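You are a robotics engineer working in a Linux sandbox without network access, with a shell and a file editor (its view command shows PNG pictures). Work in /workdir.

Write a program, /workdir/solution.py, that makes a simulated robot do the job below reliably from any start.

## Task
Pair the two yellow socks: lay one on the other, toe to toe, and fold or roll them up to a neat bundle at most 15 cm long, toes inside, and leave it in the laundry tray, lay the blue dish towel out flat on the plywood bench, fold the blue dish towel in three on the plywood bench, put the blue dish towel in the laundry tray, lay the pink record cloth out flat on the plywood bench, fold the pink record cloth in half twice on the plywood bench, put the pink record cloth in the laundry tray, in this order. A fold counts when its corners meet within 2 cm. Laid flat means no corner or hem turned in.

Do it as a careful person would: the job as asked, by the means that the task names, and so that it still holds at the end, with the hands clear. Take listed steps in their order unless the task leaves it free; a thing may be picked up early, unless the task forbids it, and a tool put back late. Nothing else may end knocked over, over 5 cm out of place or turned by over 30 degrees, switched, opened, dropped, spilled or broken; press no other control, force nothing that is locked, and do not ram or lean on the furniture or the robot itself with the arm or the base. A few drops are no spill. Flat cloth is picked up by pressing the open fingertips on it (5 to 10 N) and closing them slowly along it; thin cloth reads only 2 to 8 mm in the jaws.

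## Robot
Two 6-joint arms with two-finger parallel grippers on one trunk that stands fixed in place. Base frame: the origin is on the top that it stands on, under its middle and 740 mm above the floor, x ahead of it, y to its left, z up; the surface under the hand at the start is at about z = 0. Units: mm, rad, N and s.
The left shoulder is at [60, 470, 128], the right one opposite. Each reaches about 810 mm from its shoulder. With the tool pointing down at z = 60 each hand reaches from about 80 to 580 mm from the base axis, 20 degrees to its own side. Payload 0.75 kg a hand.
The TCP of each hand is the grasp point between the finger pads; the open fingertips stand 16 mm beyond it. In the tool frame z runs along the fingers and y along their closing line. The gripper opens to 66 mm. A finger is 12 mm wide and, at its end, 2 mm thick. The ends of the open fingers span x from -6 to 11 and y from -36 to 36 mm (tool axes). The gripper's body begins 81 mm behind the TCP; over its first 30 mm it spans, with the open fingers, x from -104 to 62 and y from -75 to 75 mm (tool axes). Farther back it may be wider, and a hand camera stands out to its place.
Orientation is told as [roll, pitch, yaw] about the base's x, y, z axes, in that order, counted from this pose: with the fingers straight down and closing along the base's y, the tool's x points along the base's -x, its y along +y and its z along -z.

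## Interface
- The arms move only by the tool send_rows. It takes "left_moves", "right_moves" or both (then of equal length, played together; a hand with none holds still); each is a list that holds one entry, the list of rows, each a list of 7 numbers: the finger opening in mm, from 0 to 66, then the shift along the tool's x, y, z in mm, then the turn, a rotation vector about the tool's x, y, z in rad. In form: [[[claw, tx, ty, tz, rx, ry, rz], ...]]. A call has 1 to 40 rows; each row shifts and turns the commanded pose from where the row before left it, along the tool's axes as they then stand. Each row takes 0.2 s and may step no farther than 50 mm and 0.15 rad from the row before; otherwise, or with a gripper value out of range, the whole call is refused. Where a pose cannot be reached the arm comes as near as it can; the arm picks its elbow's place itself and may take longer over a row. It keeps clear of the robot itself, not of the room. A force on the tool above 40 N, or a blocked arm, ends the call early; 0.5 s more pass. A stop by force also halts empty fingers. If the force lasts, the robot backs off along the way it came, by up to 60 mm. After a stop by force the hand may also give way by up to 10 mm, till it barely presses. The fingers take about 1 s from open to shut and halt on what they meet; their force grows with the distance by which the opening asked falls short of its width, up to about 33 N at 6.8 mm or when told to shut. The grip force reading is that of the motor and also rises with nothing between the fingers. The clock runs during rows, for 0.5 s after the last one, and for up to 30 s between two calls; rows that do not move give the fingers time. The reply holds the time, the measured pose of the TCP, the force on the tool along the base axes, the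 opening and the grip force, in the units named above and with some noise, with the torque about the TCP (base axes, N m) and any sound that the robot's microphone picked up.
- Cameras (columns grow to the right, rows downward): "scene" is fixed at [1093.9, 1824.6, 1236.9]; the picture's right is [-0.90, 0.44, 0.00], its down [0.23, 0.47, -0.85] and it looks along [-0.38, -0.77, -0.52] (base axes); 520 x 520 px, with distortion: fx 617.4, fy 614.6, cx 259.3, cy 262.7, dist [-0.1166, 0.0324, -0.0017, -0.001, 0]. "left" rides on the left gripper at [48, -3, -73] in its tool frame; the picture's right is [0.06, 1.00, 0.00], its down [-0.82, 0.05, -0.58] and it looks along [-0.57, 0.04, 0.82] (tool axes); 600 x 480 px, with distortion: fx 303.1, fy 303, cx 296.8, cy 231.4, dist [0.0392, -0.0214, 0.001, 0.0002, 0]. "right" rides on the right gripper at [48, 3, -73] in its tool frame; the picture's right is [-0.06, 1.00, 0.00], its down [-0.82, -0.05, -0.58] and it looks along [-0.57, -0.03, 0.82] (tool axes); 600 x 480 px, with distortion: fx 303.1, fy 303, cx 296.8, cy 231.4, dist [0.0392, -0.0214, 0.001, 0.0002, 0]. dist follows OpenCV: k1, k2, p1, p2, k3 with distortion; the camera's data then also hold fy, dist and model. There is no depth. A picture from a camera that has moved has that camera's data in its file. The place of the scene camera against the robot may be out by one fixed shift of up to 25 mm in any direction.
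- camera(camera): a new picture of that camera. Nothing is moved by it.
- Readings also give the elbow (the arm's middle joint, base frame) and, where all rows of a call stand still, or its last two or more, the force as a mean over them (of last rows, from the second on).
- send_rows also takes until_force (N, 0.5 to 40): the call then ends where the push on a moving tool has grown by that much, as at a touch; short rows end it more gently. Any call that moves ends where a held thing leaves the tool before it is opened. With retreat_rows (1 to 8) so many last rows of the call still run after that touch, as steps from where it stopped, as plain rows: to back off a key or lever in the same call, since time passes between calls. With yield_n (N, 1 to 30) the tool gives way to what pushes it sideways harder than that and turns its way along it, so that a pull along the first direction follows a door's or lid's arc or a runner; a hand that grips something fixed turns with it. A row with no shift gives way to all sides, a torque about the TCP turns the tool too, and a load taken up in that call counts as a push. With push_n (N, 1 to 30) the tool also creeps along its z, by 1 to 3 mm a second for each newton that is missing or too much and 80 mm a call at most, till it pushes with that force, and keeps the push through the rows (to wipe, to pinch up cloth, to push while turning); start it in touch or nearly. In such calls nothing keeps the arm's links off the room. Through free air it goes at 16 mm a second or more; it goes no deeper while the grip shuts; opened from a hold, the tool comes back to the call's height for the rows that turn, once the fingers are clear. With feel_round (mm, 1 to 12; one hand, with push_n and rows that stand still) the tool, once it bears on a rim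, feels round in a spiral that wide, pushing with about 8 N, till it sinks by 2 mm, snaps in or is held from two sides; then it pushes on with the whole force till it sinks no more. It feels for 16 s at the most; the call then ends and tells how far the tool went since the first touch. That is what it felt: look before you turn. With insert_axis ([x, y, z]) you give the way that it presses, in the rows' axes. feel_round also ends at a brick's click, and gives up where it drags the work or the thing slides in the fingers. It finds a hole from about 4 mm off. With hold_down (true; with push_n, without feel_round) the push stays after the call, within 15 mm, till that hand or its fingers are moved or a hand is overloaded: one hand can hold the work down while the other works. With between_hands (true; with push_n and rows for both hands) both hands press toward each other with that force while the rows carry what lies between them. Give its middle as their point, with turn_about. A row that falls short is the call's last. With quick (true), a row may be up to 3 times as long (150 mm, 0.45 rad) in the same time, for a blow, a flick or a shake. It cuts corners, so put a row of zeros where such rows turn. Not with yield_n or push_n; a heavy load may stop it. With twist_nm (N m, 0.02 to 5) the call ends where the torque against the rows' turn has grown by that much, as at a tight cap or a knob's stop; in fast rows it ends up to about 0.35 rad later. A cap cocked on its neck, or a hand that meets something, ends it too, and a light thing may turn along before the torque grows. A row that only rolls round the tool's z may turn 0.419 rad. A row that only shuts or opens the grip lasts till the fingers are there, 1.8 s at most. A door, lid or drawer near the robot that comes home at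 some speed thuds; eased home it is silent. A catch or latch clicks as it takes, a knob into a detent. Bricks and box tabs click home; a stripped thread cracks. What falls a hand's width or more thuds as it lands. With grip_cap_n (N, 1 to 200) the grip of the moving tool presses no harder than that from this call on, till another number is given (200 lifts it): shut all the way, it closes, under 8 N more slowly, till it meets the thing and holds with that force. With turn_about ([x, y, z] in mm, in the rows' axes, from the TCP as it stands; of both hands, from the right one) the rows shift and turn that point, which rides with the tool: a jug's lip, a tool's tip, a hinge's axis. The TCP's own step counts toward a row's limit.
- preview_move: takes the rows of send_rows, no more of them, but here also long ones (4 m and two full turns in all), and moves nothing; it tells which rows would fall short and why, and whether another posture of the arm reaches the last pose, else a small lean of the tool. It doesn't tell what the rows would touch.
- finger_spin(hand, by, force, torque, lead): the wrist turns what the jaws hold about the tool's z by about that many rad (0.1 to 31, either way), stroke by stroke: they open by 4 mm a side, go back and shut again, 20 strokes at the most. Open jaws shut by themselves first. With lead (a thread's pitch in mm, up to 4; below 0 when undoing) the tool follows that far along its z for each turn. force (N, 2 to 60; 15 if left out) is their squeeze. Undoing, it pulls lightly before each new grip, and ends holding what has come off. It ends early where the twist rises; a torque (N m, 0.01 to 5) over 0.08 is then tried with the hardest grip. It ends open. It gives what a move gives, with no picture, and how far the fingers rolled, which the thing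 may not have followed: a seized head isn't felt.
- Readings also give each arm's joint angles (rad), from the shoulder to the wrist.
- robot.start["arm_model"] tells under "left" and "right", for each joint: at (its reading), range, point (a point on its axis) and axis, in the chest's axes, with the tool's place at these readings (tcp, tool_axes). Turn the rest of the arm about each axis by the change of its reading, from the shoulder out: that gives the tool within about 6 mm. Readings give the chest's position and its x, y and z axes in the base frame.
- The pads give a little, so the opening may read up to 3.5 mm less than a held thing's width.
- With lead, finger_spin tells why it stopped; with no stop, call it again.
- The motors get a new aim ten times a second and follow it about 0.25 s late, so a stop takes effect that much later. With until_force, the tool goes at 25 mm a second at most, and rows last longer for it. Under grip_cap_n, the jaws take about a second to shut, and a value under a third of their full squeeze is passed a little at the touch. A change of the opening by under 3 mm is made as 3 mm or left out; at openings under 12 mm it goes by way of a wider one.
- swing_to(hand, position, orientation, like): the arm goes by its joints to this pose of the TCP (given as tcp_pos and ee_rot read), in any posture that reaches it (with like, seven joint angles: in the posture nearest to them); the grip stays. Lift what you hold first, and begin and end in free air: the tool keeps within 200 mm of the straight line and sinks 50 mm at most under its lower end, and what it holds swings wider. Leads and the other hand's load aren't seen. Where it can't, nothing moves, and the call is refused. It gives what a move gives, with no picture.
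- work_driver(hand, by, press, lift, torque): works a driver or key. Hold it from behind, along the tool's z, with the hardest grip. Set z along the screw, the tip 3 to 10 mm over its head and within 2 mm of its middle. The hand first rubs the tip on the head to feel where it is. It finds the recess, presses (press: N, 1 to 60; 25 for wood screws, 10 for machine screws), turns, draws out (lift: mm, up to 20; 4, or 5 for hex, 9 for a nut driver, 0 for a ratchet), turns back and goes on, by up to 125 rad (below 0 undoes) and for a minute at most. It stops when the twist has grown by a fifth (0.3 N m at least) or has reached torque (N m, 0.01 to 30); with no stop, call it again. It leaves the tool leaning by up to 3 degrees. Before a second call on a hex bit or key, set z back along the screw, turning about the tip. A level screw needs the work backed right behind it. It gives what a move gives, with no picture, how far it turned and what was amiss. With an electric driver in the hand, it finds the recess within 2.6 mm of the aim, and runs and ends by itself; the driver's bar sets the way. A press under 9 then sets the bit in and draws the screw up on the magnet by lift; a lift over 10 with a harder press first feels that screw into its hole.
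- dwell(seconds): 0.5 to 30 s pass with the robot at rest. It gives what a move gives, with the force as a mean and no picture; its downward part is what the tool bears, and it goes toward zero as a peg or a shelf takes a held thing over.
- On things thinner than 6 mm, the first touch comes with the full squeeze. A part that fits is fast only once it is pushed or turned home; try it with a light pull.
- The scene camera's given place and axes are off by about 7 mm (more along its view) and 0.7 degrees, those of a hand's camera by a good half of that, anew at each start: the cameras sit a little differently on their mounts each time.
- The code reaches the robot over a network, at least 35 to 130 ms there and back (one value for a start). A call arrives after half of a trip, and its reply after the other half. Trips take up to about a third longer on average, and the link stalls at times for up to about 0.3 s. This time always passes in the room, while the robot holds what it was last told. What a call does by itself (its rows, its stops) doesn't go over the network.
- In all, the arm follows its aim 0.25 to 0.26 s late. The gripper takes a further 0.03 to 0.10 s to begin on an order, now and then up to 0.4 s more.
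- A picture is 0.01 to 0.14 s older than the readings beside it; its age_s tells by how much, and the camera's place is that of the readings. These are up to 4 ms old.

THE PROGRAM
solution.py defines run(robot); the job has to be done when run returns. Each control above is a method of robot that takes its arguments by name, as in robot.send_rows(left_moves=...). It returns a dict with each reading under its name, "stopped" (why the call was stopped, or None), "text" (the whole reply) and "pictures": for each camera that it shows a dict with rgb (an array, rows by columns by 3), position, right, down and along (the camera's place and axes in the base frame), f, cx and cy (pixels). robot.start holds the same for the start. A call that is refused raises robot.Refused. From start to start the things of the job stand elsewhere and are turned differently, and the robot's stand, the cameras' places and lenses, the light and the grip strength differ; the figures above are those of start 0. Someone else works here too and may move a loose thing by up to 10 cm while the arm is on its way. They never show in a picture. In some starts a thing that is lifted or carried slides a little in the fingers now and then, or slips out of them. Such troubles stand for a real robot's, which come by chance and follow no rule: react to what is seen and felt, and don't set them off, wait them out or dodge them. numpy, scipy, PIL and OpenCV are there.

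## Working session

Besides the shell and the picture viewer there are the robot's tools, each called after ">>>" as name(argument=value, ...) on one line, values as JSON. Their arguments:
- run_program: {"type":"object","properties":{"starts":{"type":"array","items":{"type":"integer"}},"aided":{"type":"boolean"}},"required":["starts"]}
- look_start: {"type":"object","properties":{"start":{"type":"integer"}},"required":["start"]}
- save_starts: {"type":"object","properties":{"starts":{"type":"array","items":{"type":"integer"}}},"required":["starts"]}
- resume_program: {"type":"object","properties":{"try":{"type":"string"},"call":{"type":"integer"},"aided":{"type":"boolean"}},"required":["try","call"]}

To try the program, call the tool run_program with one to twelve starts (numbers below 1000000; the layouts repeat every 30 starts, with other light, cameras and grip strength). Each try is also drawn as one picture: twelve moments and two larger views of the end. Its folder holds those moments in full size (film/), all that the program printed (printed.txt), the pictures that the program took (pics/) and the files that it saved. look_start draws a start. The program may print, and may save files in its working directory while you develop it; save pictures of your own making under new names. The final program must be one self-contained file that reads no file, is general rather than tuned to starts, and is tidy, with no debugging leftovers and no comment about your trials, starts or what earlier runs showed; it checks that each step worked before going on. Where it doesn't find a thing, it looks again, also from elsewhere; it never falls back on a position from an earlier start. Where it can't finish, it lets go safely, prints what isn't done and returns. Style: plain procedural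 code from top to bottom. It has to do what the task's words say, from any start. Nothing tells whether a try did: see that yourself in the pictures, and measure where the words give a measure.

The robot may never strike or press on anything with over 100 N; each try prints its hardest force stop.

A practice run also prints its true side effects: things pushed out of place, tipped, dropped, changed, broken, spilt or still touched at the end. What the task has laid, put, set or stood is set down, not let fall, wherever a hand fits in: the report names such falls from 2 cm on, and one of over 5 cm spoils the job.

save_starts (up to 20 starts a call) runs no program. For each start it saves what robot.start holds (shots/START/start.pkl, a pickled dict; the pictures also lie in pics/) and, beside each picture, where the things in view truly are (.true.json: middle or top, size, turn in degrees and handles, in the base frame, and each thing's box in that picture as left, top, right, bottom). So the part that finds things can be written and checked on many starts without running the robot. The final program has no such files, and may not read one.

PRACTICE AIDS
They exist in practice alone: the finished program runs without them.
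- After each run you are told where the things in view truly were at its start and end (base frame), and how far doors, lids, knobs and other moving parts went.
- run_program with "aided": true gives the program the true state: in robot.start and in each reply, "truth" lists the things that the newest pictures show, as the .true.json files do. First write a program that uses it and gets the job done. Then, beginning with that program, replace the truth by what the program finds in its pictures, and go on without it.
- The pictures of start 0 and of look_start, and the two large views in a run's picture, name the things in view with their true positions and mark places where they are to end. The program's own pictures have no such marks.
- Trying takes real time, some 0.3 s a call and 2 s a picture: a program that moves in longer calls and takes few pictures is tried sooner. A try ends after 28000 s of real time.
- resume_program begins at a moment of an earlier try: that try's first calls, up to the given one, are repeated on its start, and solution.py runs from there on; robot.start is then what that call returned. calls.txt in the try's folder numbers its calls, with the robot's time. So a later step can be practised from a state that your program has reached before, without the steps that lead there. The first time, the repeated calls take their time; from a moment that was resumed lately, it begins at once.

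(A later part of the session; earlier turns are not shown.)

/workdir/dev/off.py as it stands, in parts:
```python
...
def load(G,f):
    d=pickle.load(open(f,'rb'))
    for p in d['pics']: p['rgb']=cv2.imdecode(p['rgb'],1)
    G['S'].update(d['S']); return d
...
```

```bash
cd /workdir; cat dev/x4.py; cat dev/off.py dev/mos.py dev/dry.py dev/build.py
```

```text
Y0 = 10
def nearest(shapes, p): return min(shapes, key=lambda s: np.linalg.norm(s['line'] - p, axis=1).min())
def tip_of(shape, away):
    line = shape['line']; tip = line[np.argmax(np.where(shape['seen'], np.linalg.norm(line - away, axis=1), 0))]
    body = GRID[shape['mask']]; body = body[np.linalg.norm(body - tip, axis=1) < 50]
    return tip, unit(body.mean(0) - tip)
def take_tip(h, colour, tip, d, V, hem=0):
    op, depth, side = V
    for n in range(3):
        pics = look({h: stance(h, tip + 10 * d, angle_of(d) + 1.57, 170)})
        sh = nearest(patches(pics, colour), tip); sh['seen'] &= np.linalg.norm(sh['line'] - tip, axis=1) < 50
        tip, d = tip_of(sh, tip + 200 * d); p, dd = tip, d
        cs = [c for c in corners_of(sh) if norm(c['at'] - tip) < 15]
        log('RES tip', tip.round(0), [(round(c['flaw'], 1), round(c['angle'], 2)) for c in cs]); note('tip', colour)
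        if hem and cs:
            e = cs[0]['hems'][0]; p, dd = cs[0]['at'] + hem * e, across(e)
        if pinch({h: stance(h, p + (depth + 5 + 8 * n - op / 2) * dd, angle_of(dd) + 1.57)}, op): return True
        let_go([h])
    raise GiveUp('tip')
def hem_pose(h, at, e, n, V):
    op, depth, side = V
    return stance(h, at + side * e + (depth - op / 2) * n, angle_of(e), lean=0.15)
def take_corners(colour, want, V):
    """want: hand -> (place, along the hem, inward)"""
    pics = look({h: raised(hem_pose(h, *w, V), 170) for h, w in want.items()}); T = {}
    for pic in pics:
        h = pic['hand']; at, e, n = want[h]
        cs = [c for s in patches([pic], colour) for c in corners_of(s) if norm(c['at'] - at) < 40]
        if cs:
            c = min(cs, key=lambda c: norm(c['at'] - at)); e2 = max(c['hems'], key=lambda v: v @ e)
            log('    refine', h, (c['at'] - at).round(0), round(c['flaw'], 1)); at = c['at']
            if e2 @ e > 0.9: e = e2; n = across(e) * np.sign(across(e) @ n)
        T[h] = hem_pose(h, at, e, n, V)
    return pinch(T, V[0])
def both(x, half, z, lean=0.2, tilt=0): return {h: pose((x, Y0 + SIDE[h] * half), z, -SIDE[h] * np.pi / 2, (tilt, -SIDE[h] * lean)) for h in HANDS}
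def lay(direction, W, L, V, wipe):
    stub = V[1]; a, b = (150, 170 + L - stub) if direction > 0 else (185 + L, 165 + stub)
    carry({**both(np.clip(np.mean([S['aim'][h][0] for h in HANDS]), 260, 450), W / 2 - 50, L - 60), 'speed': 300})
    gap = tauten(W + 10); log('RES gap', gap); w = gap / 2 + 3
    carry(both(a, w, L + 5), {'rows': 2}); S['robot'].camera(camera='scene'); note('held', 'blue' if L > 350 else 'pink')
    n = L - stub
    carry(both(a + direction * 0.25 * n, w, 0.93 * n), both(a + direction * 0.6 * n, w, 0.62 * n), both(b - direction * 35, w, 55), both(b - direction * 10, w, 25))
    set_down(both(b, w, 0)); log('RES put', [where(h)[:3].round(0) for h in HANDS])
    let_go(HANDS, {h: vec(direction * wipe, 0) for h in HANDS} if wipe else None)
def end_corners(shape, direction):
    line = shape['line']; P = {h: line[np.argmax(direction * line[:, 0] + SIDE[h] * line[:, 1])] for h in HANDS}
    e = unit(P['right'] - P['left']); n = -across(e) * direction
    return {h: (P[h], SIDE[h] * e, n) for h in HANDS}
def fold(colour, direction, share, V, wipe, tilt):
    sh = patches(overview(), colour)[0]; note('before fold', colour)
    want, far = end_corners(sh, -direction), end_corners(sh, direction)
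    if not take_corners(colour, want, V): log('RES fold pinch failed'); let_go(HANDS); return
    A = {h: S['aim'][h] for h in HANDS}; goal = {h: want[h][0] + share * (far[h][0] - want[h][0]) for h in HANDS}
    B = {h: pose(goal[h] + V[2] * want[h][1] - (V[1] - 8) * want[h][2], 25, A[h][3], A[h][4:] - tilt * want[h][2]) for h in HANDS}
    F = norm(B['left'][:2] - A['left'][:2]) / 2
    carry(*[{**{h: raised(A[h] + (B[h] - A[h]) * (1 - np.cos(a)) / 2, 25 + 0.6 * F * np.sin(a)) for h in HANDS}, 'speed': 180} for a in np.linspace(0, np.pi, 7)[1:]])
    set_down(B, 12); log('RES fold goal', [goal[h].round(0) for h in HANDS], 'hand', [where(h)[:3].round(0) for h in HANDS], V, wipe, tilt)
    let_go(HANDS, {h: wipe * want[h][2] for h in HANDS} if wipe else None)
    overview(); note('folded', colour)
def cloth(colour, k, pics):
    blue = colour == 'blue'; W, L = (270, 390) if blue else (290, 290); diag = np.hypot(W, L); V = VS[k % len(VS)]
    for t in list(D['truth']['yellow sock']): 
        p = xy(t['neck'] if t['lies_open'] > 0.9 else t['centre']); dump('left', p, (440, 450))
    if blue:
        sh = patches(pics, 'pink')[0]; p = sh['centre'] - vec(0, 30); shift = sh['line'][:, 1].max() + 310
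        travel({'right': stance('right', p, 0, 110)}); pinch({'right': stance('right', p, 0)}, 60, 50)
        carry({'right': pose(p - vec(max(p[0] - 320, 0), shift), 25, 0)}); let_go(['right'], opening=60)
    sh = patches(pics, colour)[0]; tip, d = tip_of(sh, sh['centre'] - vec(0, 60))
    a = vec(170, 130) if blue else vec(200, 130); b = vec(560, -310) if blue else vec(420, -350); n = diag - 30
    for it in range(4):
        take_tip('right', colour, tip, d, (56, 38, 0)); travel({'left': rest('left')})
        yaw = angle_of(b - a) + np.pi / 2; P = lambda s, z: {'right': pose(a + s * unit(b - a), z, yaw)}
        ok = carry({'right': pose(S['aim']['right'][:2] * 0.5 + vec(170, -40), n - 40, yaw), 'speed': 300}, {**P(0, n + 25), 'speed': 300}, {'rows': 2}, P(0.3 * n, 0.93 * n), P(0.8 * n, 0.58 * n), P(norm(b - a), 30))
        sh = patches(overview(['left'], (330, 40)), colour)[0]; tip, d = tip_of(sh, b); length = norm(tip - where('right')[:2])
        note(f'trail {ok} length {length:.0f} tip {tip.round(0)} hand {where("right")[:2].round(0)}', colour)
        if ok and length > diag - 85: break
        let_go(['right'])
    take_tip('left', colour, tip, d, (56, 38, 0), 0 if blue else 65)
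    carry(both(280, length / 2 - 70, 270, 0.6)); gap = tauten(diag + 20); w = gap / 2 + 2; log('RES diagonal', gap)
    h0 = 235 if blue else 220
    carry(both(150, w, h0, 0.6), {'rows': 2}); S['robot'].camera(camera='scene'); note('diag held', colour)
    carry(both(220, w, 0.9 * h0, 0.6), both(350, w, 0.5 * h0, 0.5), both(470, w, 25, 0.4)); let_go(['left'])
    sh = patches(overview(['left'], (330, 0)), colour)[0]; A = where('right')[:2]; note('diag laid', colour)
    cs = corners_of(sh); log('RES cands', [(c['at'].round(0), round(norm(c['at'] - A)), round(c['flaw'], 1)) for c in cs], A.round(0))
    c = min(cs, key=lambda c: abs(norm(c['at'] - A) - W + 25) / 25 + c['flaw'] + (c['at'][0] - 250) / 80)
    e = max(c['hems'], key=lambda v: v @ (A - c['at'])); nn = across(e) * np.sign(across(e) @ c['inward'])
    for it in range(3):
        if take_corners(colour, {'left': (c['at'], e, nn)}, V if it == 0 else (60, 45, 18)): break
        let_go(['left'])
    lay(-1, W, L, V, 35)
    direction = 1
    for it in range(3):
        sh = patches(overview(), colour)[0]; note(f'laid area {sh["area"]}', colour)
        if it and truth(colour)['lies_open'] > 0.96 and it > 1: break
        V = VS[(k + it + 1) % len(VS)]
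        if take_corners(colour, end_corners(sh, direction), V): lay(direction, W, L, V, 35 * ((k + it) % 2)); direction = -direction
        else: set_down({h: S['aim'][h] for h in HANDS}); let_go(HANDS)
    fold(colour, -1, 2 / 3 if blue else 1, VS[k % len(VS)], 35 * (k % 2), 0.4 * (k // 2 % 2))
    if blue: fold(colour, 1, 1, VS[(k + 1) % len(VS)], 35 * (1 - k % 2), 0.4 * (k // 2 % 2))
def socks(k, pics):
    op, depth, _ = VS[k % len(VS)]
    def sock(i): return sorted(D['truth']['yellow sock'], key=lambda t: -t['centre'][0])[i]
    def ends(t): C = np.array(t['own_corners'])[:, :2]; return np.array([C[0], C[2:].mean(0)]), C[1], xy(t['neck'])
    def end_pose(h, p, neck, toe): d = unit(neck - p); return stance(h, p + (depth + 10 * toe - op / 2) * d, angle_of(d) + 1.57)
    def transfer(t, E2, z):
        E, heel, neck = ends(t); ids = dict(zip(HANDS, np.argsort(-E[:, 1]))); T = {h: end_pose(h, E[i], neck, i == 0) for h, i in ids.items()}
        travel({h: raised(T[h], 110) for h in HANDS})
        if not pinch(T, op): log('RES transfer pinch failed')
        turn = angle_of(E2[1] - E2[0]) - angle_of(E[1] - E[0]); R = rot_z(turn)[:2, :2]; side = R @ unit(heel - E.mean(0))
        F = {h: stance(h, E2.mean(0) + R @ (T[h][:2] - E.mean(0)), T[h][3] + turn) for h in HANDS}
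        off = lambda s, z: {h: raised(F[h], z) + np.r_[s * side, 0, 0, 0, 0] for h in HANDS}
        carry({h: raised(T[h], 140) for h in HANDS}, off(50, 135), off(30, 70), off(3, 25)); set_down(F, z)
        let_go(HANDS, {h: 35 * R @ unit(E[ids[h]] - neck) for h in HANDS} if k % 2 else None); overview(); note('transfer', 'sock')
    E, heel, neck = ends(sock(0))
    if E[:, 0].mean() < 480: transfer(sock(0), E + vec(500 - E[:, 0].mean(), 0), 8)
    E, heel, neck = ends(sock(0)); hand_ = np.sign(cross(E[1] - E[0], heel - E[0])); toe_side = np.sign(E[0, 1] - E[1, 1])
    for it in range(4):
        E2, heel2, neck2 = ends(sock(1)); chir = np.sign(cross(E2[1] - E2[0], heel2 - E2[0]))
        if it > 1 and sock(1)['lies_open'] > 0.85 and chir == hand_ and np.sign(E2[0, 1] - E2[1, 1]) == toe_side: break
        i = (1, 0, 1, 0)[it] if k < 2 else (0, 1, 0, 1)[it]; s = toe_side * (1 if i == 0 else -1); h = 'left' if it == 0 else HANDS[int(s < 0)]
        T = end_pose(h, E2[i], neck2, i == 0); travel({h: raised(T, 120)})
        if not pinch({h: T}, op + 6, 30 if it == 0 else 0): let_go([h]); overview(); continue
        yaw = T[3] + angle_of((0, -s)) - angle_of(neck2 - E2[i]) + np.pi * (it > 0 and chir != hand_)
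        a, b = vec(270, 30 - s * 190), vec(270, 30 + s * 160); mid = bearing(h, (270, 30)); yaw = mid + wrap(yaw - mid); n = 345
        P = lambda t, z: {h: pose(a + t * unit(b - a), z, yaw)}
        try:
            carry({h: pose((270, 30), 330, T[3]), 'speed': 300}, {h: pose((270, 30), 400, yaw)}, P(-20, n + 30), {'rows': 2}); S['robot'].camera(camera='scene'); note(f'hung by {i} {h} yaw {yaw:.2f}', 'sock')
            carry(P(0.25 * n, 0.95 * n), P(0.65 * n, 0.62 * n), P(335, 55), P(350, 25)); set_down(P(358, 0))
        except GiveUp as e: log('RES', e); carry({h: pose((270, 30), 30, T[3])})
        let_go([h], {h: vec(0, 35 * s)} if k % 2 else None); overview(); note('trailed', 'sock')
    transfer(sock(0), ends(sock(1))[0], 14)
    E, heel, neck = ends(sock(1)); h = 'left'; d = unit(neck - E[0]); leg = unit(E[1] - neck)
    toe = np.mean([ends(sock(i))[0][0] for i in (0, 1)], 0)
    T = end_pose(h, toe, neck, 1); travel({h: raised(T, 120)}); pinch({h: T}, op + 6, 10); A = S['aim'][h]
    goal = E[1] - (depth + 10 + 15) * leg; B = stance(h, goal, angle_of(leg) + 1.57, 30); B[3] = A[3] + wrap(2 * (B[3] - A[3])) / 2
    carry(*[{h: raised(A + (B - A) * (1 - np.cos(a)) / 2, 30 + 100 * np.sin(a)), 'speed': 180} for a in np.linspace(0, np.pi, 7)[1:]])
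    set_down({h: B}, 22); let_go([h], {h: 35 * leg} if k % 2 else None, 34); overview(); note('foot folded', 'sock')
    T = stance(h, E[1] - (52 - 33) * leg, angle_of(leg) + 1.57); travel({h: raised(T, 120)}); pinch({h: T}, 66, 20)
    yaw = T[3] + angle_of((0, -1)) - angle_of(-leg); tray = xy(truth('laundry')['centre']); mid = bearing(h, tray); flip = abs(wrap(yaw - mid)) > 1.6; s = -1 if flip else 1; yaw = mid + wrap(yaw + np.pi * flip - mid)
    P = lambda t, z: {h: pose(tray + vec(-60, s * t), z, yaw)}
    carry({h: raised(T, 270)}, P(-70, 250), P(-65, 190), {'rows': 2}); S['robot'].camera(camera='scene'); note('hung', 'sock')
    carry(P(-30, 170), P(35, 120), P(40, 95), P(0, 70), P(-40, 40)); let_go([h], None, 50)
    look({h: pose(tray + vec(-60, 0), 220, 0)}); note('bundle', 'sock')
VS = [(50, 35, 14), (42, 30, 14), (60, 42, 16), (50, 27, 12)]
def main(robot):
    s, pics = setup(robot); k = s // 3 % 4; TUNE['tight'] = k
    if k == 3: TUNE['close'] = dict(grip_cap_n=30)
    if s % 3 == 0: cloth('blue', k, pics)
    if s % 3 == 1: cloth('pink', k, pics)
    if s % 3 == 2: socks(k, pics)
"""offline helpers: load the parts and saved pictures"""
import pickle,glob,cv2,numpy as np,os
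def parts(*names):
    G={'trace_move':lambda*a:0,'trace_snap':lambda*a:0,'log':print,'show':lambda*a,**k:0}
    for n in names: exec(compile(open(f'/workdir/dev/{n}.py').read(),n,'exec'),G)
    return G
def load(G,f):
    d=pickle.load(open(f,'rb'))
    for p in d['pics']: p['rgb']=cv2.imdecode(p['rgb'],1)
    G['S'].update(d['S']); return d
def tile(ims,k,name='/workdir/pics/v.png',rgb=True):
    h=max(i.shape[0] for i in ims); w=max(i.shape[1] for i in ims); a=[]
    for i in ims:
        c=np.zeros((h,w,3),np.uint8); c[:i.shape[0],:i.shape[1]]=i if i.ndim==3 else i[...,None]; a.append(c)
    while len(a)%k: a.append(a[0]*0)
    im=np.vstack([np.hstack(a[i:i+k]) for i in range(0,len(a),k)]); cv2.imwrite(name,im[...,::-1] if rgb else im)
def mosaic(G,pics,z=2.):
    t=0;w=0
    for p in pics:
        rgb,wt=G['warped'](p,z); t=t+rgb*wt[...,None]; w=w+wt
    return np.ascontiguousarray(np.clip(t/(w[...,None]+1e-12),0,255).astype(np.uint8))
def px(G,p,k=1): 
    q=((np.asarray(p)[...,:2]-G['ORIGIN'])/G['CELL']+0.5)*k-0.5; return np.round(q[...,::-1]).astype(np.int32)
def free(G):
    f=np.full((480,600),255,np.uint8)
    for o in G['FINGER_OUTLINES']: cv2.fillPoly(f,[np.array(o)],0)
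    G['S']['free']=dict(left=f,right=f)
"""mos.py RUN_DIR name lo hi [scale] [step]: top-view mosaics of the saved looks with the true corners"""
import sys,glob; sys.path.insert(0,'/workdir/dev')
from off import *
G=parts('a_arm','b_cam','d_see'); free(G)
def one(f,name,k,box):
    d=load(G,f); m=mosaic(G,d['pics']); m=np.clip(255*(m/255.)**0.75,0,255).astype(np.uint8)
    m=cv2.resize(m,None,fx=k,fy=k,interpolation=cv2.INTER_CUBIC)
    for n,v in d['truth'].items():
        if name in n:
            for t in v:
                for i,c in enumerate(t.get('own_corners',[])):
                    cv2.circle(m,tuple(px(G,c,k).tolist()),3,(255,0,0),1); cv2.putText(m,str(i),tuple((px(G,c,k)+[4,-3]).tolist()),0,0.4,(255,0,0),1)
    a,b=px(G,box[:2],k),px(G,box[2:],k); m=np.ascontiguousarray(m[a[1]:b[1],a[0]:b[0]])
    cv2.putText(m,f.split('/')[-2][4:]+' '+f.split('/')[-1][:4],(3,14),0,0.5,(0,255,0),1); return m
if __name__=='__main__':
    name=sys.argv[1]; k=float(sys.argv[2]); box=[60,-330,700,330]; ims=[]
    for a in sys.argv[3:]:
        if a.startswith('box='): box=[float(v) for v in a[4:].split(',')]; continue
        run,sel=a.split(':'); fs=sorted(glob.glob(f'/workdir/runs/{run}/v*.pkl'))
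        idx=[]
        for s in sel.split(','):
            if '-' in s[1:]: lo,hi=s.split('-'); idx+=list(range(int(lo),min(int(hi),len(fs))+1))
            else: idx.append(int(s) if int(s)>0 else len(fs)+1+int(s))
        ims+=[one(fs[i-1],name,k,box) for i in idx]
    tile(ims,min(len(ims),max(1,1900//ims[0].shape[1])))
"""dry run against a kinematic stand-in with a still, painted bench, to catch crashes"""
import sys,pickle,json,os,numpy as np,runpy,cv2
from scipy.spatial.transform import Rotation as Rot
s=sys.argv[1]; st=pickle.load(open(f'/workdir/shots/{s}/start.pkl','rb'))
st['truth']=json.load(open(f'/workdir/shots/{s}/pics/000_scene.true.json'))['things']
os.makedirs('/tmp/dry',exist_ok=True); os.chdir('/tmp/dry')
g=runpy.run_path('/workdir/solution.py'); G=g['run'].__globals__
R0=np.diag([-1.,1,-1])
bench=np.zeros((900,1400,3),np.uint8); bench[:]=(190,160,115)
def paint(pts,c): cv2.fillPoly(bench,[np.int32([(y+700,x) for x,y in pts])],c)
paint([(280,280),(610,280),(610,600),(280,600)],(225,225,225))
for a in sys.argv[2:]:
    if a=='blue': paint([(170,-130),(560,-130),(560,140),(170,140)],(60,100,160)); paint([(250,-200),(330,-200),(330,-380),(250,-380)],(175,95,115))
    if a=='pink': paint([(170,-130),(460,-130),(460,160),(170,160)],(175,95,115))
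def frames(r,h): return np.array(r[h+'_tcp_pos'],float),Rot.from_euler('xyz',r[h+'_ee_rot']).as_matrix()@R0
class Robot:
    Refused=RuntimeError
    def __init__(s): s.start=st; s.r=dict(st,text='')
    def send_rows(s,**k):
        r=dict(s.r)
        for h in ('left','right'):
            for row in k.get(h+'_moves',[[]])[0]:
                m=3 if k.get('quick') else 1
                assert np.linalg.norm(row[1:4])<=50*m and np.linalg.norm(row[4:])<=0.15*m and 0<=row[0]<=66,row
                p,R=frames(r,h); p=p+R@row[1:4]; R=R@Rot.from_rotvec(row[4:]).as_matrix()
                r[h+'_tcp_pos']=p; r[h+'_ee_rot']=Rot.from_matrix(R@R0).as_euler('xyz'); q=G['inverse'](h,p,R); q[[0,3,5]]*=-G['SIDE'][h]
                r[h+'_joint angles']=np.insert(q,2,0); r[h+'_opening']=max(row[0],2); r[h+'_contact_force']=[0,0,10]; r[h+'_gripper_force']=20*(row[0]==0)
        r['time_s']=round(r['time_s']+0.55+0.2*len(k.get('left_moves',k.get('right_moves'))[0]),1); s.r=r; return r
    def camera(s,camera):
        if camera=='scene': return st
        c=dict(st['pictures'][camera]); p0,R_0=frames(st,camera); p,R=frames(s.r,camera); M=R@R_0.T
        c['position']=p+M@(np.array(c['position'])-p0)
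        for k in ('right','down','along'): c[k]=M@c[k]
        u,v=np.meshgrid(np.arange(600.),np.arange(480.)); d=((u-c['cx'])/c['f'])[...,None]*c['right']+((v-c['cy'])/c['f'])[...,None]*c['down']+c['along']
        P=c['position']+d*(c['position'][2]/np.maximum(-d[...,2:],1e-3)); c['dist']=[0]*5
        c['rgb']=cv2.remap(bench,np.float32(P[...,1]+700),np.float32(P[...,0]),1)
        return dict(pictures={camera:c},truth=st['truth'])
def cal(p):
    f=np.full((480,600),255,np.uint8)
    for o in G['FINGER_OUTLINES']: cv2.fillPoly(f,[np.array(o)],0)
    G['S']['free']=dict(left=f,right=f)
G['calibrate']=cal; G['keep']=lambda*a:0
def lw(p): G['S']['wood']={h:np.log(np.array([192,117])/162) for h in ('left','right')}
G['learn_wood']=lw
g['run'](Robot())
import sys,pickle,numpy as np,glob,os,json
parts=sys.argv[1:]
src=''.join(open(f'/workdir/dev/{p}.py').read() for p in parts)
if not os.path.exists('/workdir/dev/ref.json'):
    ref={round(float(pickle.load(open(f'/workdir/shots/{s}/start.pkl','rb'))['pictures']['scene']['position'][0]),1):s for s in range(30)}
    assert len(ref)==30; open('/workdir/dev/ref.json','w').write(repr(ref))
open('/workdir/solution.py','w').write(src+'\nREF='+open('/workdir/dev/ref.json').read()+'\n')
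```

View /workdir/start0/pics/000_scene.png

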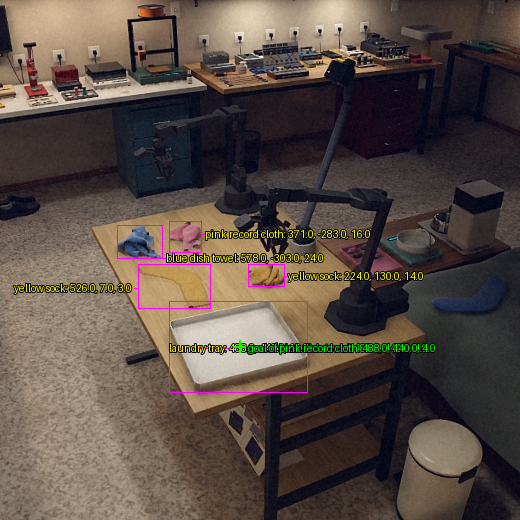

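```bash
cd /workdir; ls runs | tr '\n' ' '; ls runs/010_start6 | tr '\n' ' '; grep RES runs/010_start6/log.txt | cut -c1-260; python3 - <<'E'
import json
d=json.load(open('shots/0/pics/000_scene.true.json'))
for t in d['things']: print(t)
E
```

```text
003_start0 004_start0 005_start0 006_start1 006_start10 006_start3 006_start5 006_start7 006_start9 007_start1 007_start10 007_start3 007_start5 007_start7 007_start9 008_start1 008_start10 008_start3 008_start5 008_start7 008_start9 009_start0 009_start1 009_start10 009_start11 009_start12 009_start13 009_start14 009_start2 009_start3 009_start4 009_start5 009_start9 010_start0 010_start1 010_start10 010_start11 010_start2 010_start3 010_start4 010_start5 010_start6 010_start7 010_start8 010_start9 calls.txt film film.png log.txt pics printed.txt solution.py v001_survey.pkl v002_look.pkl v003_look.pkl v004_look.pkl v005_look.pkl v006_look.pkl v007_look.pkl v008_look.pkl v009_look.pkl v010_look.pkl v011_look.pkl v012_look.pkl v013_look.pkl v014_look.pkl v015_look.pkl v016_look.pkl v017_look.pkl v018_look.pkl RES pinch 60 {'left': 'err=[ 2. -2.] z=4 F=13.2 4.7/3.1 dt=5.6 T3 4.7/3.1 -> 3.1/22.7'}
RES pinch 60 {'left': 'err=[0. 0.] z=5 F=21.3 8.2/17.6 dt=2.0 -> 8.2/17.0'}
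RES pinch 60 {'right': 'err=[-0. -2.] z=2 F=12.0 7.4/19.9 dt=2.0 -> 2.3/8.5'}
RES tip [ 521. -179.] [(np.float64(7.7), np.float64(0.8))]
RES tip view 2 [[550, -447, 1], [510, -336, 1], [518, -180, 1], [544, -315, 45]] open 0.21 top 71.0
RES pinch 56 {'right': 'err=[-0. -3.] z=2 F=11.9 4.3/5.4 dt=5.6 T0 4.3/5.5 -> 2.0/22.8'}
RES trail True length 448 tip [281.  41.] hand [ 558. -311.] view 3 [[284, 49, 17], [433, -62, 1], [580, -273, 44], [399, -256, 1]] open 0.35 top 44.0
RES tip [281.  50.] [(np.float64(11.9), np.float64(0.51))]
RES tip view 4 [[284, 49, 17], [433, -62, 1], [579, -272, 44], [399, -256, 1]] open 0.35 top 44.0
RES pinch 56 {'left': 'err=[1. 1.] z=3 F=9.2 2.3/22.9 dt=1.4 -> 2.0/23.1'}
RES diagonal 451.24796954699536
RES diag held view 4 [[157, 255, 254], [165, 114, 43], [131, -195, 235], [156, -95, 82]] open 0.18 top 254.0
RES diag laid view 5 [[488, 229, 21], [275, 99, 8], [474, -183, 49], [322, -119, 1]] open 0.56 top 49.0
RES cands [(array([ 315., -116.]), 187, np.float64(0.6)), (array([267.,  99.]), 377, np.float64(0.9))] [ 470. -219.]
RES pinch 60 {'left': 'err=[ 1. -1.] z=4 F=12.5 2.3/22.8 dt=2.4 -> 2.3/22.5'}
RES gap 179.72976212820615
RES held view 6 [[562, 148, 16], [627, -96, 8], [575, -45, 403], [581, 113, 384]] open 0.09 top 405.0
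RES put [array([206., 100.,  12.]), array([207., -81.,  12.])]
RES laid area 100312.0 view 7 [[573, 155, 1], [591, -117, 1], [211, -41, 2], [170, 103, 4]] open 0.9 top 30.0
RES pinch 50 {'left': 'err=[-1.  1.] z=3 F=11.6 2.3/22.7 dt=1.4 -> 2.3/23.1', 'right': 'err=[ 1. -1.] z=4 F=9.8 2.3/22.5 dt=1.4 -> 2.3/22.9'}
RES gap 249.38220357428122
RES held view 8 [[156, 149, 390], [157, -126, 387], [117, -114, 8], [170, 127, 11]] open 0.07 top 405.0
RES put [array([533., 134.,   8.]), array([ 532., -116.,   10.])]
RES laid area 105860.0 view 9 [[562, 150, 6], [561, -124, 4], [159, -124, 1], [190, 139, 1]] open 0.95 top 18.0
RES pinch 50 {'left': 'err=[1. 2.] z=3 F=10.6 3.1/23.1 dt=1.8 -> 3.1/23.2', 'right': 'err=[ 0. -2.] z=1 F=16.4 2.3/23.3 dt=1.8 -> 2.3/23.2'}
RES gap 188.70784200512082
RES held view 10 [[587, 134, 31], [644, -111, 61], [582, -101, 387], [585, 104, 387]] open 0.11 top 416.0
RES put [array([201., 108.,  11.]), array([202., -88.,   7.])]
RES laid area 100448.0 view 11 [[551, 153, 1], [542, -124, 1], [141, -105, 7], [189, 118, 1]] open 0.92 top 28.0
RES pinch 42 {'left': 'err=[-1.  1.] z=3 F=11.2 4.3/4.7 dt=5.6 T1 4.3/4.4 -> 2.3/23.0', 'right': 'err=[ 1. -3.] z=2 F=12.6 4.3/4.6 dt=5.6 T1 4.3/4.0 -> 2.3/23.5'}
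RES gap 240.49988617095022
RES held view 12 [[156, 144, 390], [158, -122, 392], [146, -149, 17], [144, 120, 9]] open 0.08 top 409.0
RES put [array([531., 131.,  10.]), array([ 530., -111.,   10.])]
RES before fold view 13 [[559, 148, 3], [572, -122, 7], [177, -157, 1], [162, 115, 5]] open 0.98 top 18.0
RES pinch 60 {'left': 'err=[ 2. -1.] z=3 F=11.5 3.1/23.0 dt=5.6 -> 3.1/22.5', 'right': 'err=[-0. -1.] z=4 F=12.8 5.5/3.7 dt=5.6 T2 2.7/6.1 -> 2.7/6.5'}
RES fold goal [array([285., 123.]), array([ 304., -128.])] hand [array([321., 109.,  16.]), array([ 337., -109.,   18.])] (60, 42, 16) 0 0.4
RES folded view 15 [[271, 133, 3], [301, -127, 10], [194, -136, 1], [197, 136, 4]] open 0.56 top 25.0
RES before fold view 16 [[271, 133, 3], [301, -127, 10], [194, -136, 1], [197, 136, 4]] open 0.56 top 25.0
RES pinch 50 {'left': 'err=[ 1. -0.] z=3 F=12.1 2.0/23.3 dt=1.6 -> 1.6/22.7', 'right': 'err=[ 3. -1.] z=2 F=16.9 4.3/22.7 dt=1.6 -> 2.3/23.3'}
RES fold goal [array([406., 135.]), array([ 430., -116.])] hand [array([388., 124.,  15.]), array([ 412., -106.,   14.])] (50, 27, 12) 35 0.4
RES folded view 18 [[320, 137, 20], [345, -126, 15], [441, -112, 1], [397, 144, 6]] open 0.3 top 26.0
{'name': 'wash tray', 'top': [488.0, 440.0, 4.0], 'size': [314.0, 344.0], 'yaw': 85.0}
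{'name': 'yellow sock', 'centre': [526.0, 7.0, 3.0], 'corners': [[474.0, 195.0, 3.0], [572.0, -154.0, 1.0], [628.0, -145.0, 6.0], [548.0, 182.0, 6.0]], 'top_z': 11.0, 'own_corners': [[625.0, -149.0, 7.0], [449.0, -27.0, 2.0], [474.0, 195.0, 3.0], [548.0, 182.0, 6.0]], 'lies_open': 1.0, 'neck': [546.0, -15.0, 3.0], 'box': [138, 264, 210, 308]}
{'name': 'yellow sock', 'centre': [224.0, 130.0, 14.0], 'corners': [[173.0, 165.0, 11.0], [185.0, 77.0, 8.0], [270.0, 73.0, 3.0], [292.0, 151.0, 2.0]], 'top_z': 43.0, 'own_corners': [[176.0, 158.0, 8.0], [275.0, 104.0, 1.0], [292.0, 151.0, 2.0], [279.0, 89.0, 13.0]], 'lies_open': 0.37, 'neck': [192.0, 120.0, 22.0], 'box': [248, 264, 284, 286]}
{'name': 'blue dish towel', 'centre': [578.0, -303.0, 24.0], 'corners': [[531.0, -438.0, 14.0], [550.0, -447.0, 1.0], [622.0, -230.0, 2.0], [518.0, -180.0, 1.0]], 'top_z': 71.0, 'own_corners': [[550.0, -447.0, 1.0], [510.0, -336.0, 1.0], [518.0, -180.0, 1.0], [544.0, -315.0, 45.0]], 'lies_open': 0.21, 'box': [117, 225, 162, 258]}
{'name': 'plywood bench', 'top': [310.0, 50.0, 0.0], 'size': [1190.0, 790.0], 'yaw': 90.0}
{'name': 'pink record cloth', 'centre': [371.0, -283.0, 16.0], 'corners': [[325.0, -346.0, 11.0], [416.0, -369.0, 1.0], [433.0, -193.0, 1.0], [364.0, -179.0, 17.0]], 'top_z': 55.0, 'own_corners': [[416.0, -369.0, 1.0], [390.0, -295.0, 1.0], [405.0, -178.0, 1.0], [388.0, -298.0, 36.0]], 'lies_open': 0.28, 'box': [169, 221, 201, 252]}
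{'name': 'laundry tray', 'centre': [488.0, 440.0, 18.0], 'size': [320.0, 350.0, 35.0], 'yaw': 85.0, 'tilt': 0, 'foot_top_z': [0.0, 35.0], 'box': [169, 301, 307, 392]}
```

```bash
cd /workdir; python3 dev/mos.py blue 1.2 010_start6:3,5,7,9,11,13,15,18
```

```text
(no output)
```

View /workdir/pics/v.png

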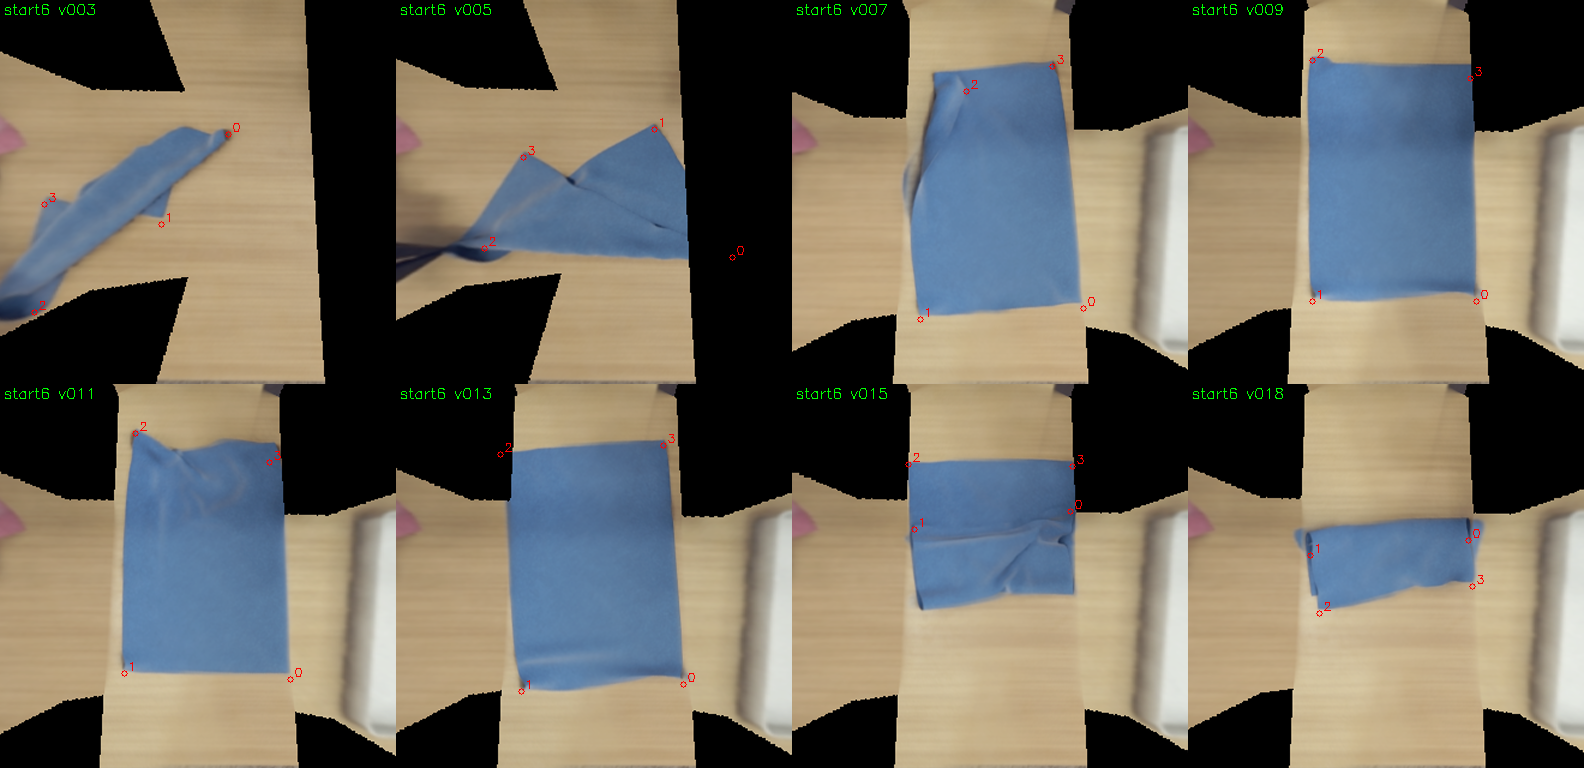

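```bash
cd /workdir; for s in 2 5 8 11; do echo == $s; grep RES runs/010_start$s/log.txt | grep -v pinch | cut -c1-250; done; python3 dev/mos.py sock 1.0 box=100,-250,680,260 010_start2:2-8 010_start5:2-8 010_start8:2-8 010_start11:2-8
```

```text
== 2
RES hung by 1 left yaw -0.00 view 1 [[477, -115, 6], [652, 10, 2], [621, 232, 3], [547, 217, 6]] open 1.0 top 10.0 [[265, -210, 57], [270, -158, 181], [261, -157, 357], [284, -148, 368]] open 0.19 top 379.0
RES trailed view 2 [[477, -115, 6], [652, 10, 2], [621, 232, 3], [547, 217, 6]] open 1.0 top 10.0 [[239, -108, 12], [263, 54, 1], [256, 236, 2], [315, 218, 8]] open 0.76 top 22.0
RES hung by 0 right yaw -0.00 view 2 [[477, -115, 6], [652, 10, 2], [621, 232, 3], [547, 217, 6]] open 1.0 top 10.0 [[260, 234, 366], [323, 235, 223], [257, 273, 55], [279, 322, 82]] open 0.18 top 376.0
RES trailed view 3 [[477, -115, 6], [652, 10, 2], [621, 232, 3], [547, 217, 6]] open 1.0 top 10.0 [[262, -153, 15], [310, 4, 1], [262, 163, 2], [291, 160, 11]] open 0.75 top 26.0
RES hung by 1 left yaw -0.00 view 3 [[477, -115, 6], [652, 10, 2], [621, 232, 3], [547, 217, 6]] open 1.0 top 10.0 [[254, -183, 75], [289, -139, 192], [258, -175, 366], [281, -168, 379]] open 0.17 top 388.0
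RES trailed view 4 [[477, -115, 6], [652, 10, 2], [621, 232, 3], [547, 217, 6]] open 1.0 top 10.0 [[245, -64, 13], [299, 61, 1], [255, 220, 17], [281, 226, 18]] open 0.71 top 29.0
RES hung by 0 right yaw -0.00 view 4 [[477, -115, 6], [652, 10, 2], [621, 232, 3], [547, 217, 6]] open 1.0 top 10.0 [[260, 229, 366], [311, 250, 234], [256, 266, 72], [281, 283, 87]] open 0.19 top 374.0
RES trailed view 5 [[477, -115, 6], [652, 10, 2], [621, 232, 3], [547, 217, 6]] open 1.0 top 10.0 [[265, -158, 15], [283, -19, 1], [255, 149, 2], [278, 147, 6]] open 0.71 top 31.0
RES transfer view 6 [[267, -171, 20], [338, -14, 1], [298, 182, 2], [241, 162, 10]] open 0.81 top 29.0 [[260, -153, 7], [283, -19, 1], [254, 146, 2], [276, 145, 5]] open 0.72 top 29.0
RES foot folded view 7 [[252, 170, 8], [341, -2, 13], [294, 164, 2], [234, 142, 7]] open 0.5 top 25.0 [[246, 133, 31], [286, -19, 22], [248, 127, 1], [271, 126, 4]] open 0.46 top 43.0
RES hung view 7 [[328, 397, 181], [428, 373, 81], [369, 392, 182], [314, 395, 192]] open 0.15 top 213.0 [[320, 382, 221], [379, 349, 74], [328, 387, 184], [349, 386, 191]] open 0.17 top 227.0
RES bundle view 8 [[350, 334, 20], [417, 473, 11], [382, 364, 31], [325, 363, 31]] open 0.42 top 50.0 [[343, 343, 12], [381, 428, 5], [332, 404, 37], [351, 401, 42]] open 0.4 top 49.0
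== 5
RES hung by 1 left yaw -3.14 view 1 [[427, 178, 6], [602, 54, 2], [572, -168, 3], [498, -154, 6]] open 1.0 top 10.0 [[251, 266, 47], [304, 188, 177], [290, 206, 382], [257, 214, 380]] open 0.19 top 384.0
RES trailed view 2 [[427, 178, 6], [602, 54, 2], [572, -168, 3], [498, -154, 6]] open 1.0 top 10.0 [[237, 147, 10], [260, 17, 1], [295, -175, 2], [236, -172, 6]] open 0.67 top 29.0
RES hung by 0 left yaw -0.00 view 2 [[427, 178, 6], [602, 54, 2], [572, -168, 3], [498, -154, 6]] open 1.0 top 10.0 [[265, -194, 353], [326, -211, 243], [238, -204, 61], [228, -156, 85]] open 0.19 top 383.0
RES trailed view 3 [[427, 178, 6], [602, 54, 2], [572, -168, 3], [498, -154, 6]] open 1.0 top 10.0 [[266, 253, 3], [307, 65, 1], [209, -90, 9], [218, -62, 2]] open 0.86 top 28.0
RES transfer view 4 [[272, 251, 2], [300, 76, 4], [238, -122, 2], [179, -89, 18]] open 0.87 top 33.0 [[260, 245, 3], [305, 50, 1], [198, -103, 2], [211, -77, 2]] open 0.86 top 20.0
RES foot folded view 5 [[207, -106, 19], [299, 59, 29], [237, -98, 2], [177, -61, 14]] open 0.51 top 33.0 [[195, -68, 30], [309, 66, 7], [197, -79, 2], [211, -55, 1]] open 0.5 top 35.0
RES hung view 5 [[402, 488, 209], [451, 510, 49], [404, 476, 188], [369, 492, 198]] open 0.13 top 210.0 [[382, 497, 218], [464, 536, 36], [414, 414, 8], [376, 418, 6]] open 0.39 top 219.0
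RES bundle view 6 [[395, 456, 62], [447, 486, 15], [405, 445, 49], [375, 478, 43]] open 0.29 top 64.0 [[394, 519, 25], [464, 508, 8], [413, 417, 6], [376, 420, 5]] open 0.45 top 33.0
== 8
RES hung by 0 left yaw -0.00 view 1 [[493, -112, 6], [656, 29, 2], [605, 247, 3], [533, 225, 6]] open 1.0 top 10.0 [[270, 233, 373], [220, 234, 309], [208, 266, 308], [255, 281, 309]] open 0.2 top 412.0
RES trailed view 2 [[493, -112, 6], [656, 29, 2], [605, 247, 3], [533, 225, 6]] open 1.0 top 10.0 [[267, -200, 3], [210, -113, 1], [205, -81, 2], [255, -64, 2]] open 0.41 top 50.0
RES hung by 1 left yaw -0.00 view 2 [[493, -112, 6], [656, 29, 2], [605, 247, 3], [533, 225, 6]] open 1.0 top 10.0 [[286, -164, 173], [297, -192, 371], [297, -187, 398], [251, -185, 384]] open 0.15 top 417.0
RES trailed view 3 [[493, -112, 6], [656, 29, 2], [605, 247, 3], [533, 225, 6]] open 1.0 top 10.0 [[306, 40, 7], [291, 183, 21], [307, 183, 10], [256, 183, 38]] open 0.47 top 48.0
RES hung by 0 right yaw -0.00 view 3 [[493, -112, 6], [656, 29, 2], [605, 247, 3], [533, 225, 6]] open 1.0 top 10.0 [[271, 233, 375], [333, 262, 249], [264, 232, 78], [237, 275, 99]] open 0.17 top 389.0
RES trailed view 4 [[493, -112, 6], [656, 29, 2], [605, 247, 3], [533, 225, 6]] open 1.0 top 10.0 [[270, -185, 6], [311, -14, 10], [268, 105, 10], [208, 98, 9]] open 0.77 top 24.0
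RES hung by 1 left yaw -0.00 view 4 [[493, -112, 6], [656, 29, 2], [605, 247, 3], [533, 225, 6]] open 1.0 top 10.0 [[246, -229, 74], [312, -184, 213], [281, -164, 364], [256, -167, 359]] open 0.16 top 389.0
RES trailed view 5 [[493, -112, 6], [656, 29, 2], [605, 247, 3], [533, 225, 6]] open 1.0 top 10.0 [[254, -94, 12], [282, 78, 1], [294, 221, 5], [247, 216, 3]] open 0.69 top 29.0
RES transfer view 6 [[254, -109, 13], [325, 39, 1], [301, 239, 2], [239, 221, 10]] open 0.78 top 30.0 [[251, -96, 3], [283, 74, 1], [293, 217, 3], [239, 210, 5]] open 0.72 top 23.0
RES foot folded view 7 [[277, 211, 26], [336, 35, 14], [292, 220, 2], [231, 197, 10]] open 0.49 top 32.0 [[272, 154, 43], [276, 45, 1], [286, 198, 2], [231, 187, 5]] open 0.42 top 44.0
RES hung view 7 [[444, 376, 210], [500, 361, 43], [456, 392, 188], [417, 398, 195]] open 0.13 top 216.0 [[442, 367, 188], [448, 339, 15], [456, 377, 183], [428, 416, 159]] open 0.2 top 196.0
RES bundle view 8 [[442, 412, 69], [492, 372, 24], [460, 429, 56], [406, 414, 56]] open 0.27 top 74.0 [[439, 377, 44], [439, 351, 13], [452, 413, 45], [406, 423, 46]] open 0.34 top 55.0
== 11
RES transfer view 2 [[548, 222, 7], [423, 82, 3], [446, -132, 3], [516, -113, 6]] open 0.92 top 17.0 [[121, 291, 8], [212, 225, 1], [234, 270, 2], [214, 210, 13]] open 0.38 top 43.0
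RES hung by 0 left yaw -0.00 view 2 [[548, 222, 7], [423, 82, 3], [446, -132, 3], [516, -113, 6]] open 0.92 top 17.0 [[262, -175, 366], [338, -190, 321], [281, -204, 147], [240, -166, 169]] open 0.2 top 392.0
RES trailed view 3 [[548, 222, 7], [423, 82, 3], [446, -132, 3], [516, -113, 6]] open 0.92 top 17.0 [[255, 267, 7], [319, 180, 1], [245, 14, 9], [239, 67, 1]] open 0.59 top 30.0
RES hung by 1 right yaw 3.14 view 3 [[548, 222, 7], [423, 82, 3], [446, -132, 3], [516, -113, 6]] open 0.92 top 17.0 [[216, 255, 62], [276, 185, 202], [267, 235, 368], [277, 265, 370]] open 0.14 top 377.0
RES trailed view 4 [[548, 222, 7], [423, 82, 3], [446, -132, 3], [516, -113, 6]] open 0.92 top 17.0 [[227, 150, 9], [310, -28, 1], [271, -173, 18], [271, -135, 19]] open 0.78 top 22.0
RES hung by 0 left yaw -3.14 view 4 [[548, 222, 7], [423, 82, 3], [446, -132, 3], [516, -113, 6]] open 0.92 top 17.0 [[272, -173, 377], [228, -178, 210], [287, -166, 50], [331, -165, 70]] open 0.15 top 385.0
RES trailed view 5 [[548, 222, 7], [423, 82, 3], [446, -132, 3], [516, -113, 6]] open 0.92 top 17.0 [[279, 232, 15], [243, 99, 2], [297, -97, 2], [336, -81, 6]] open 0.76 top 30.0
RES hung by 1 right yaw -0.00 view 5 [[548, 222, 7], [423, 82, 3], [446, -132, 3], [516, -113, 6]] open 0.92 top 17.0 [[281, 310, 73], [284, 208, 182], [249, 230, 347], [275, 232, 370]] open 0.2 top 375.0
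RES trailed view 6 [[548, 222, 7], [423, 82, 3], [446, -132, 3], [516, -113, 6]] open 0.92 top 17.0 [[279, 152, 8], [284, 3, 1], [243, -160, 2], [287, -156, 8]] open 0.65 top 38.0
RES transfer view 7 [[282, 178, 9], [199, 23, 1], [237, -171, 2], [300, -149, 17]] open 0.79 top 24.0 [[289, 148, 5], [285, 3, 1], [249, -153, 1], [292, -137, 14]] open 0.65 top 27.0
RES foot folded view 8 [[242, -185, 9], [208, -9, 27], [239, -165, 2], [307, -147, 4]] open 0.53 top 38.0 [[271, -150, 29], [301, -11, 31], [252, -147, 1], [304, -136, 5]] open 0.53 top 39.0
RES hung view 8 [[369, 490, 187], [297, 545, 121], [365, 502, 207], [425, 498, 179]] open 0.18 top 240.0 [[413, 486, 215], [377, 560, 90], [378, 506, 199], [413, 492, 179]] open 0.28 top 222.0
RES bundle view 9 [[364, 458, 42], [301, 471, 5], [357, 482, 38], [424, 474, 33]] open 0.37 top 57.0 [[413, 443, 60], [371, 478, 5], [374, 485, 35], [418, 467, 32]] open 0.36 top 73.0
```

View /workdir/pics/v.png

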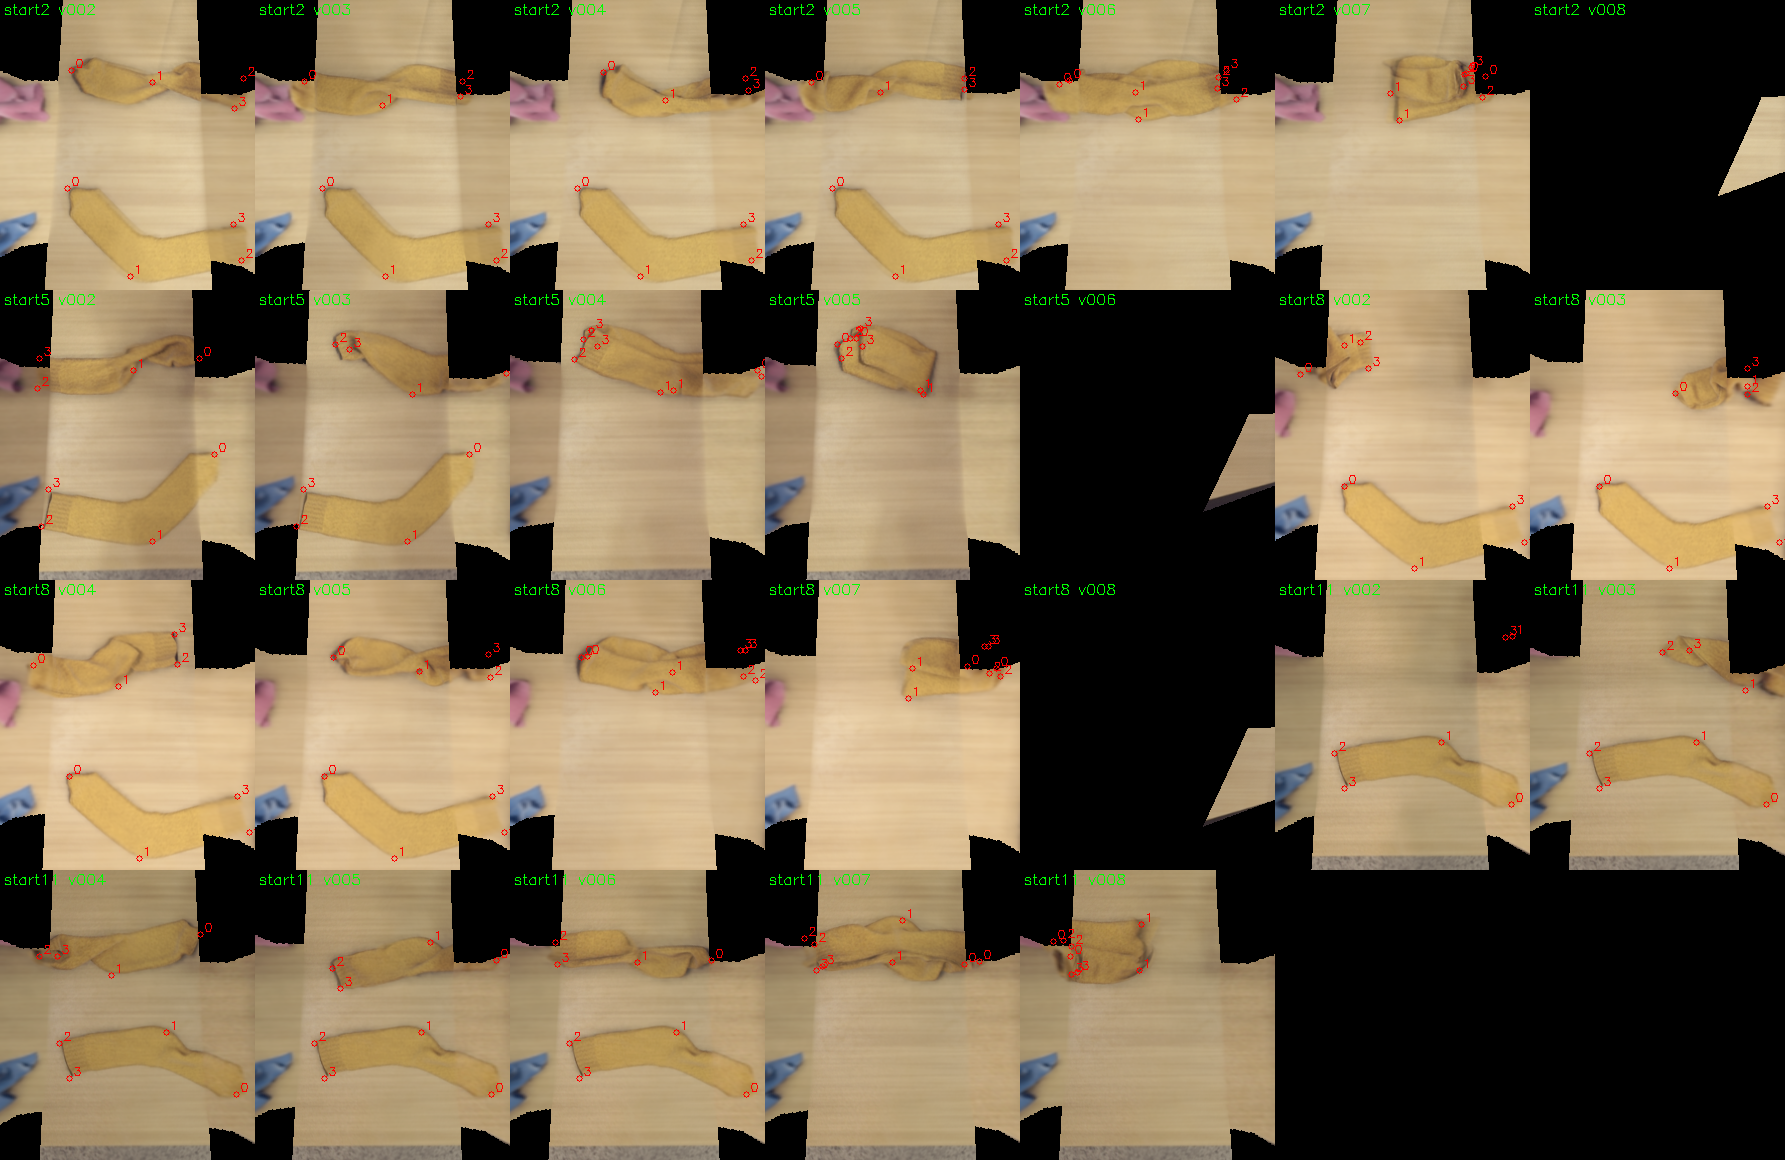

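```bash
cd /workdir; python3 dev/mos.py pink 0.8 box=100,-330,620,260 010_start1:3-13 010_start4:3-13 010_start7:3-13 010_start10:3-13
```

```text
(no output)
```

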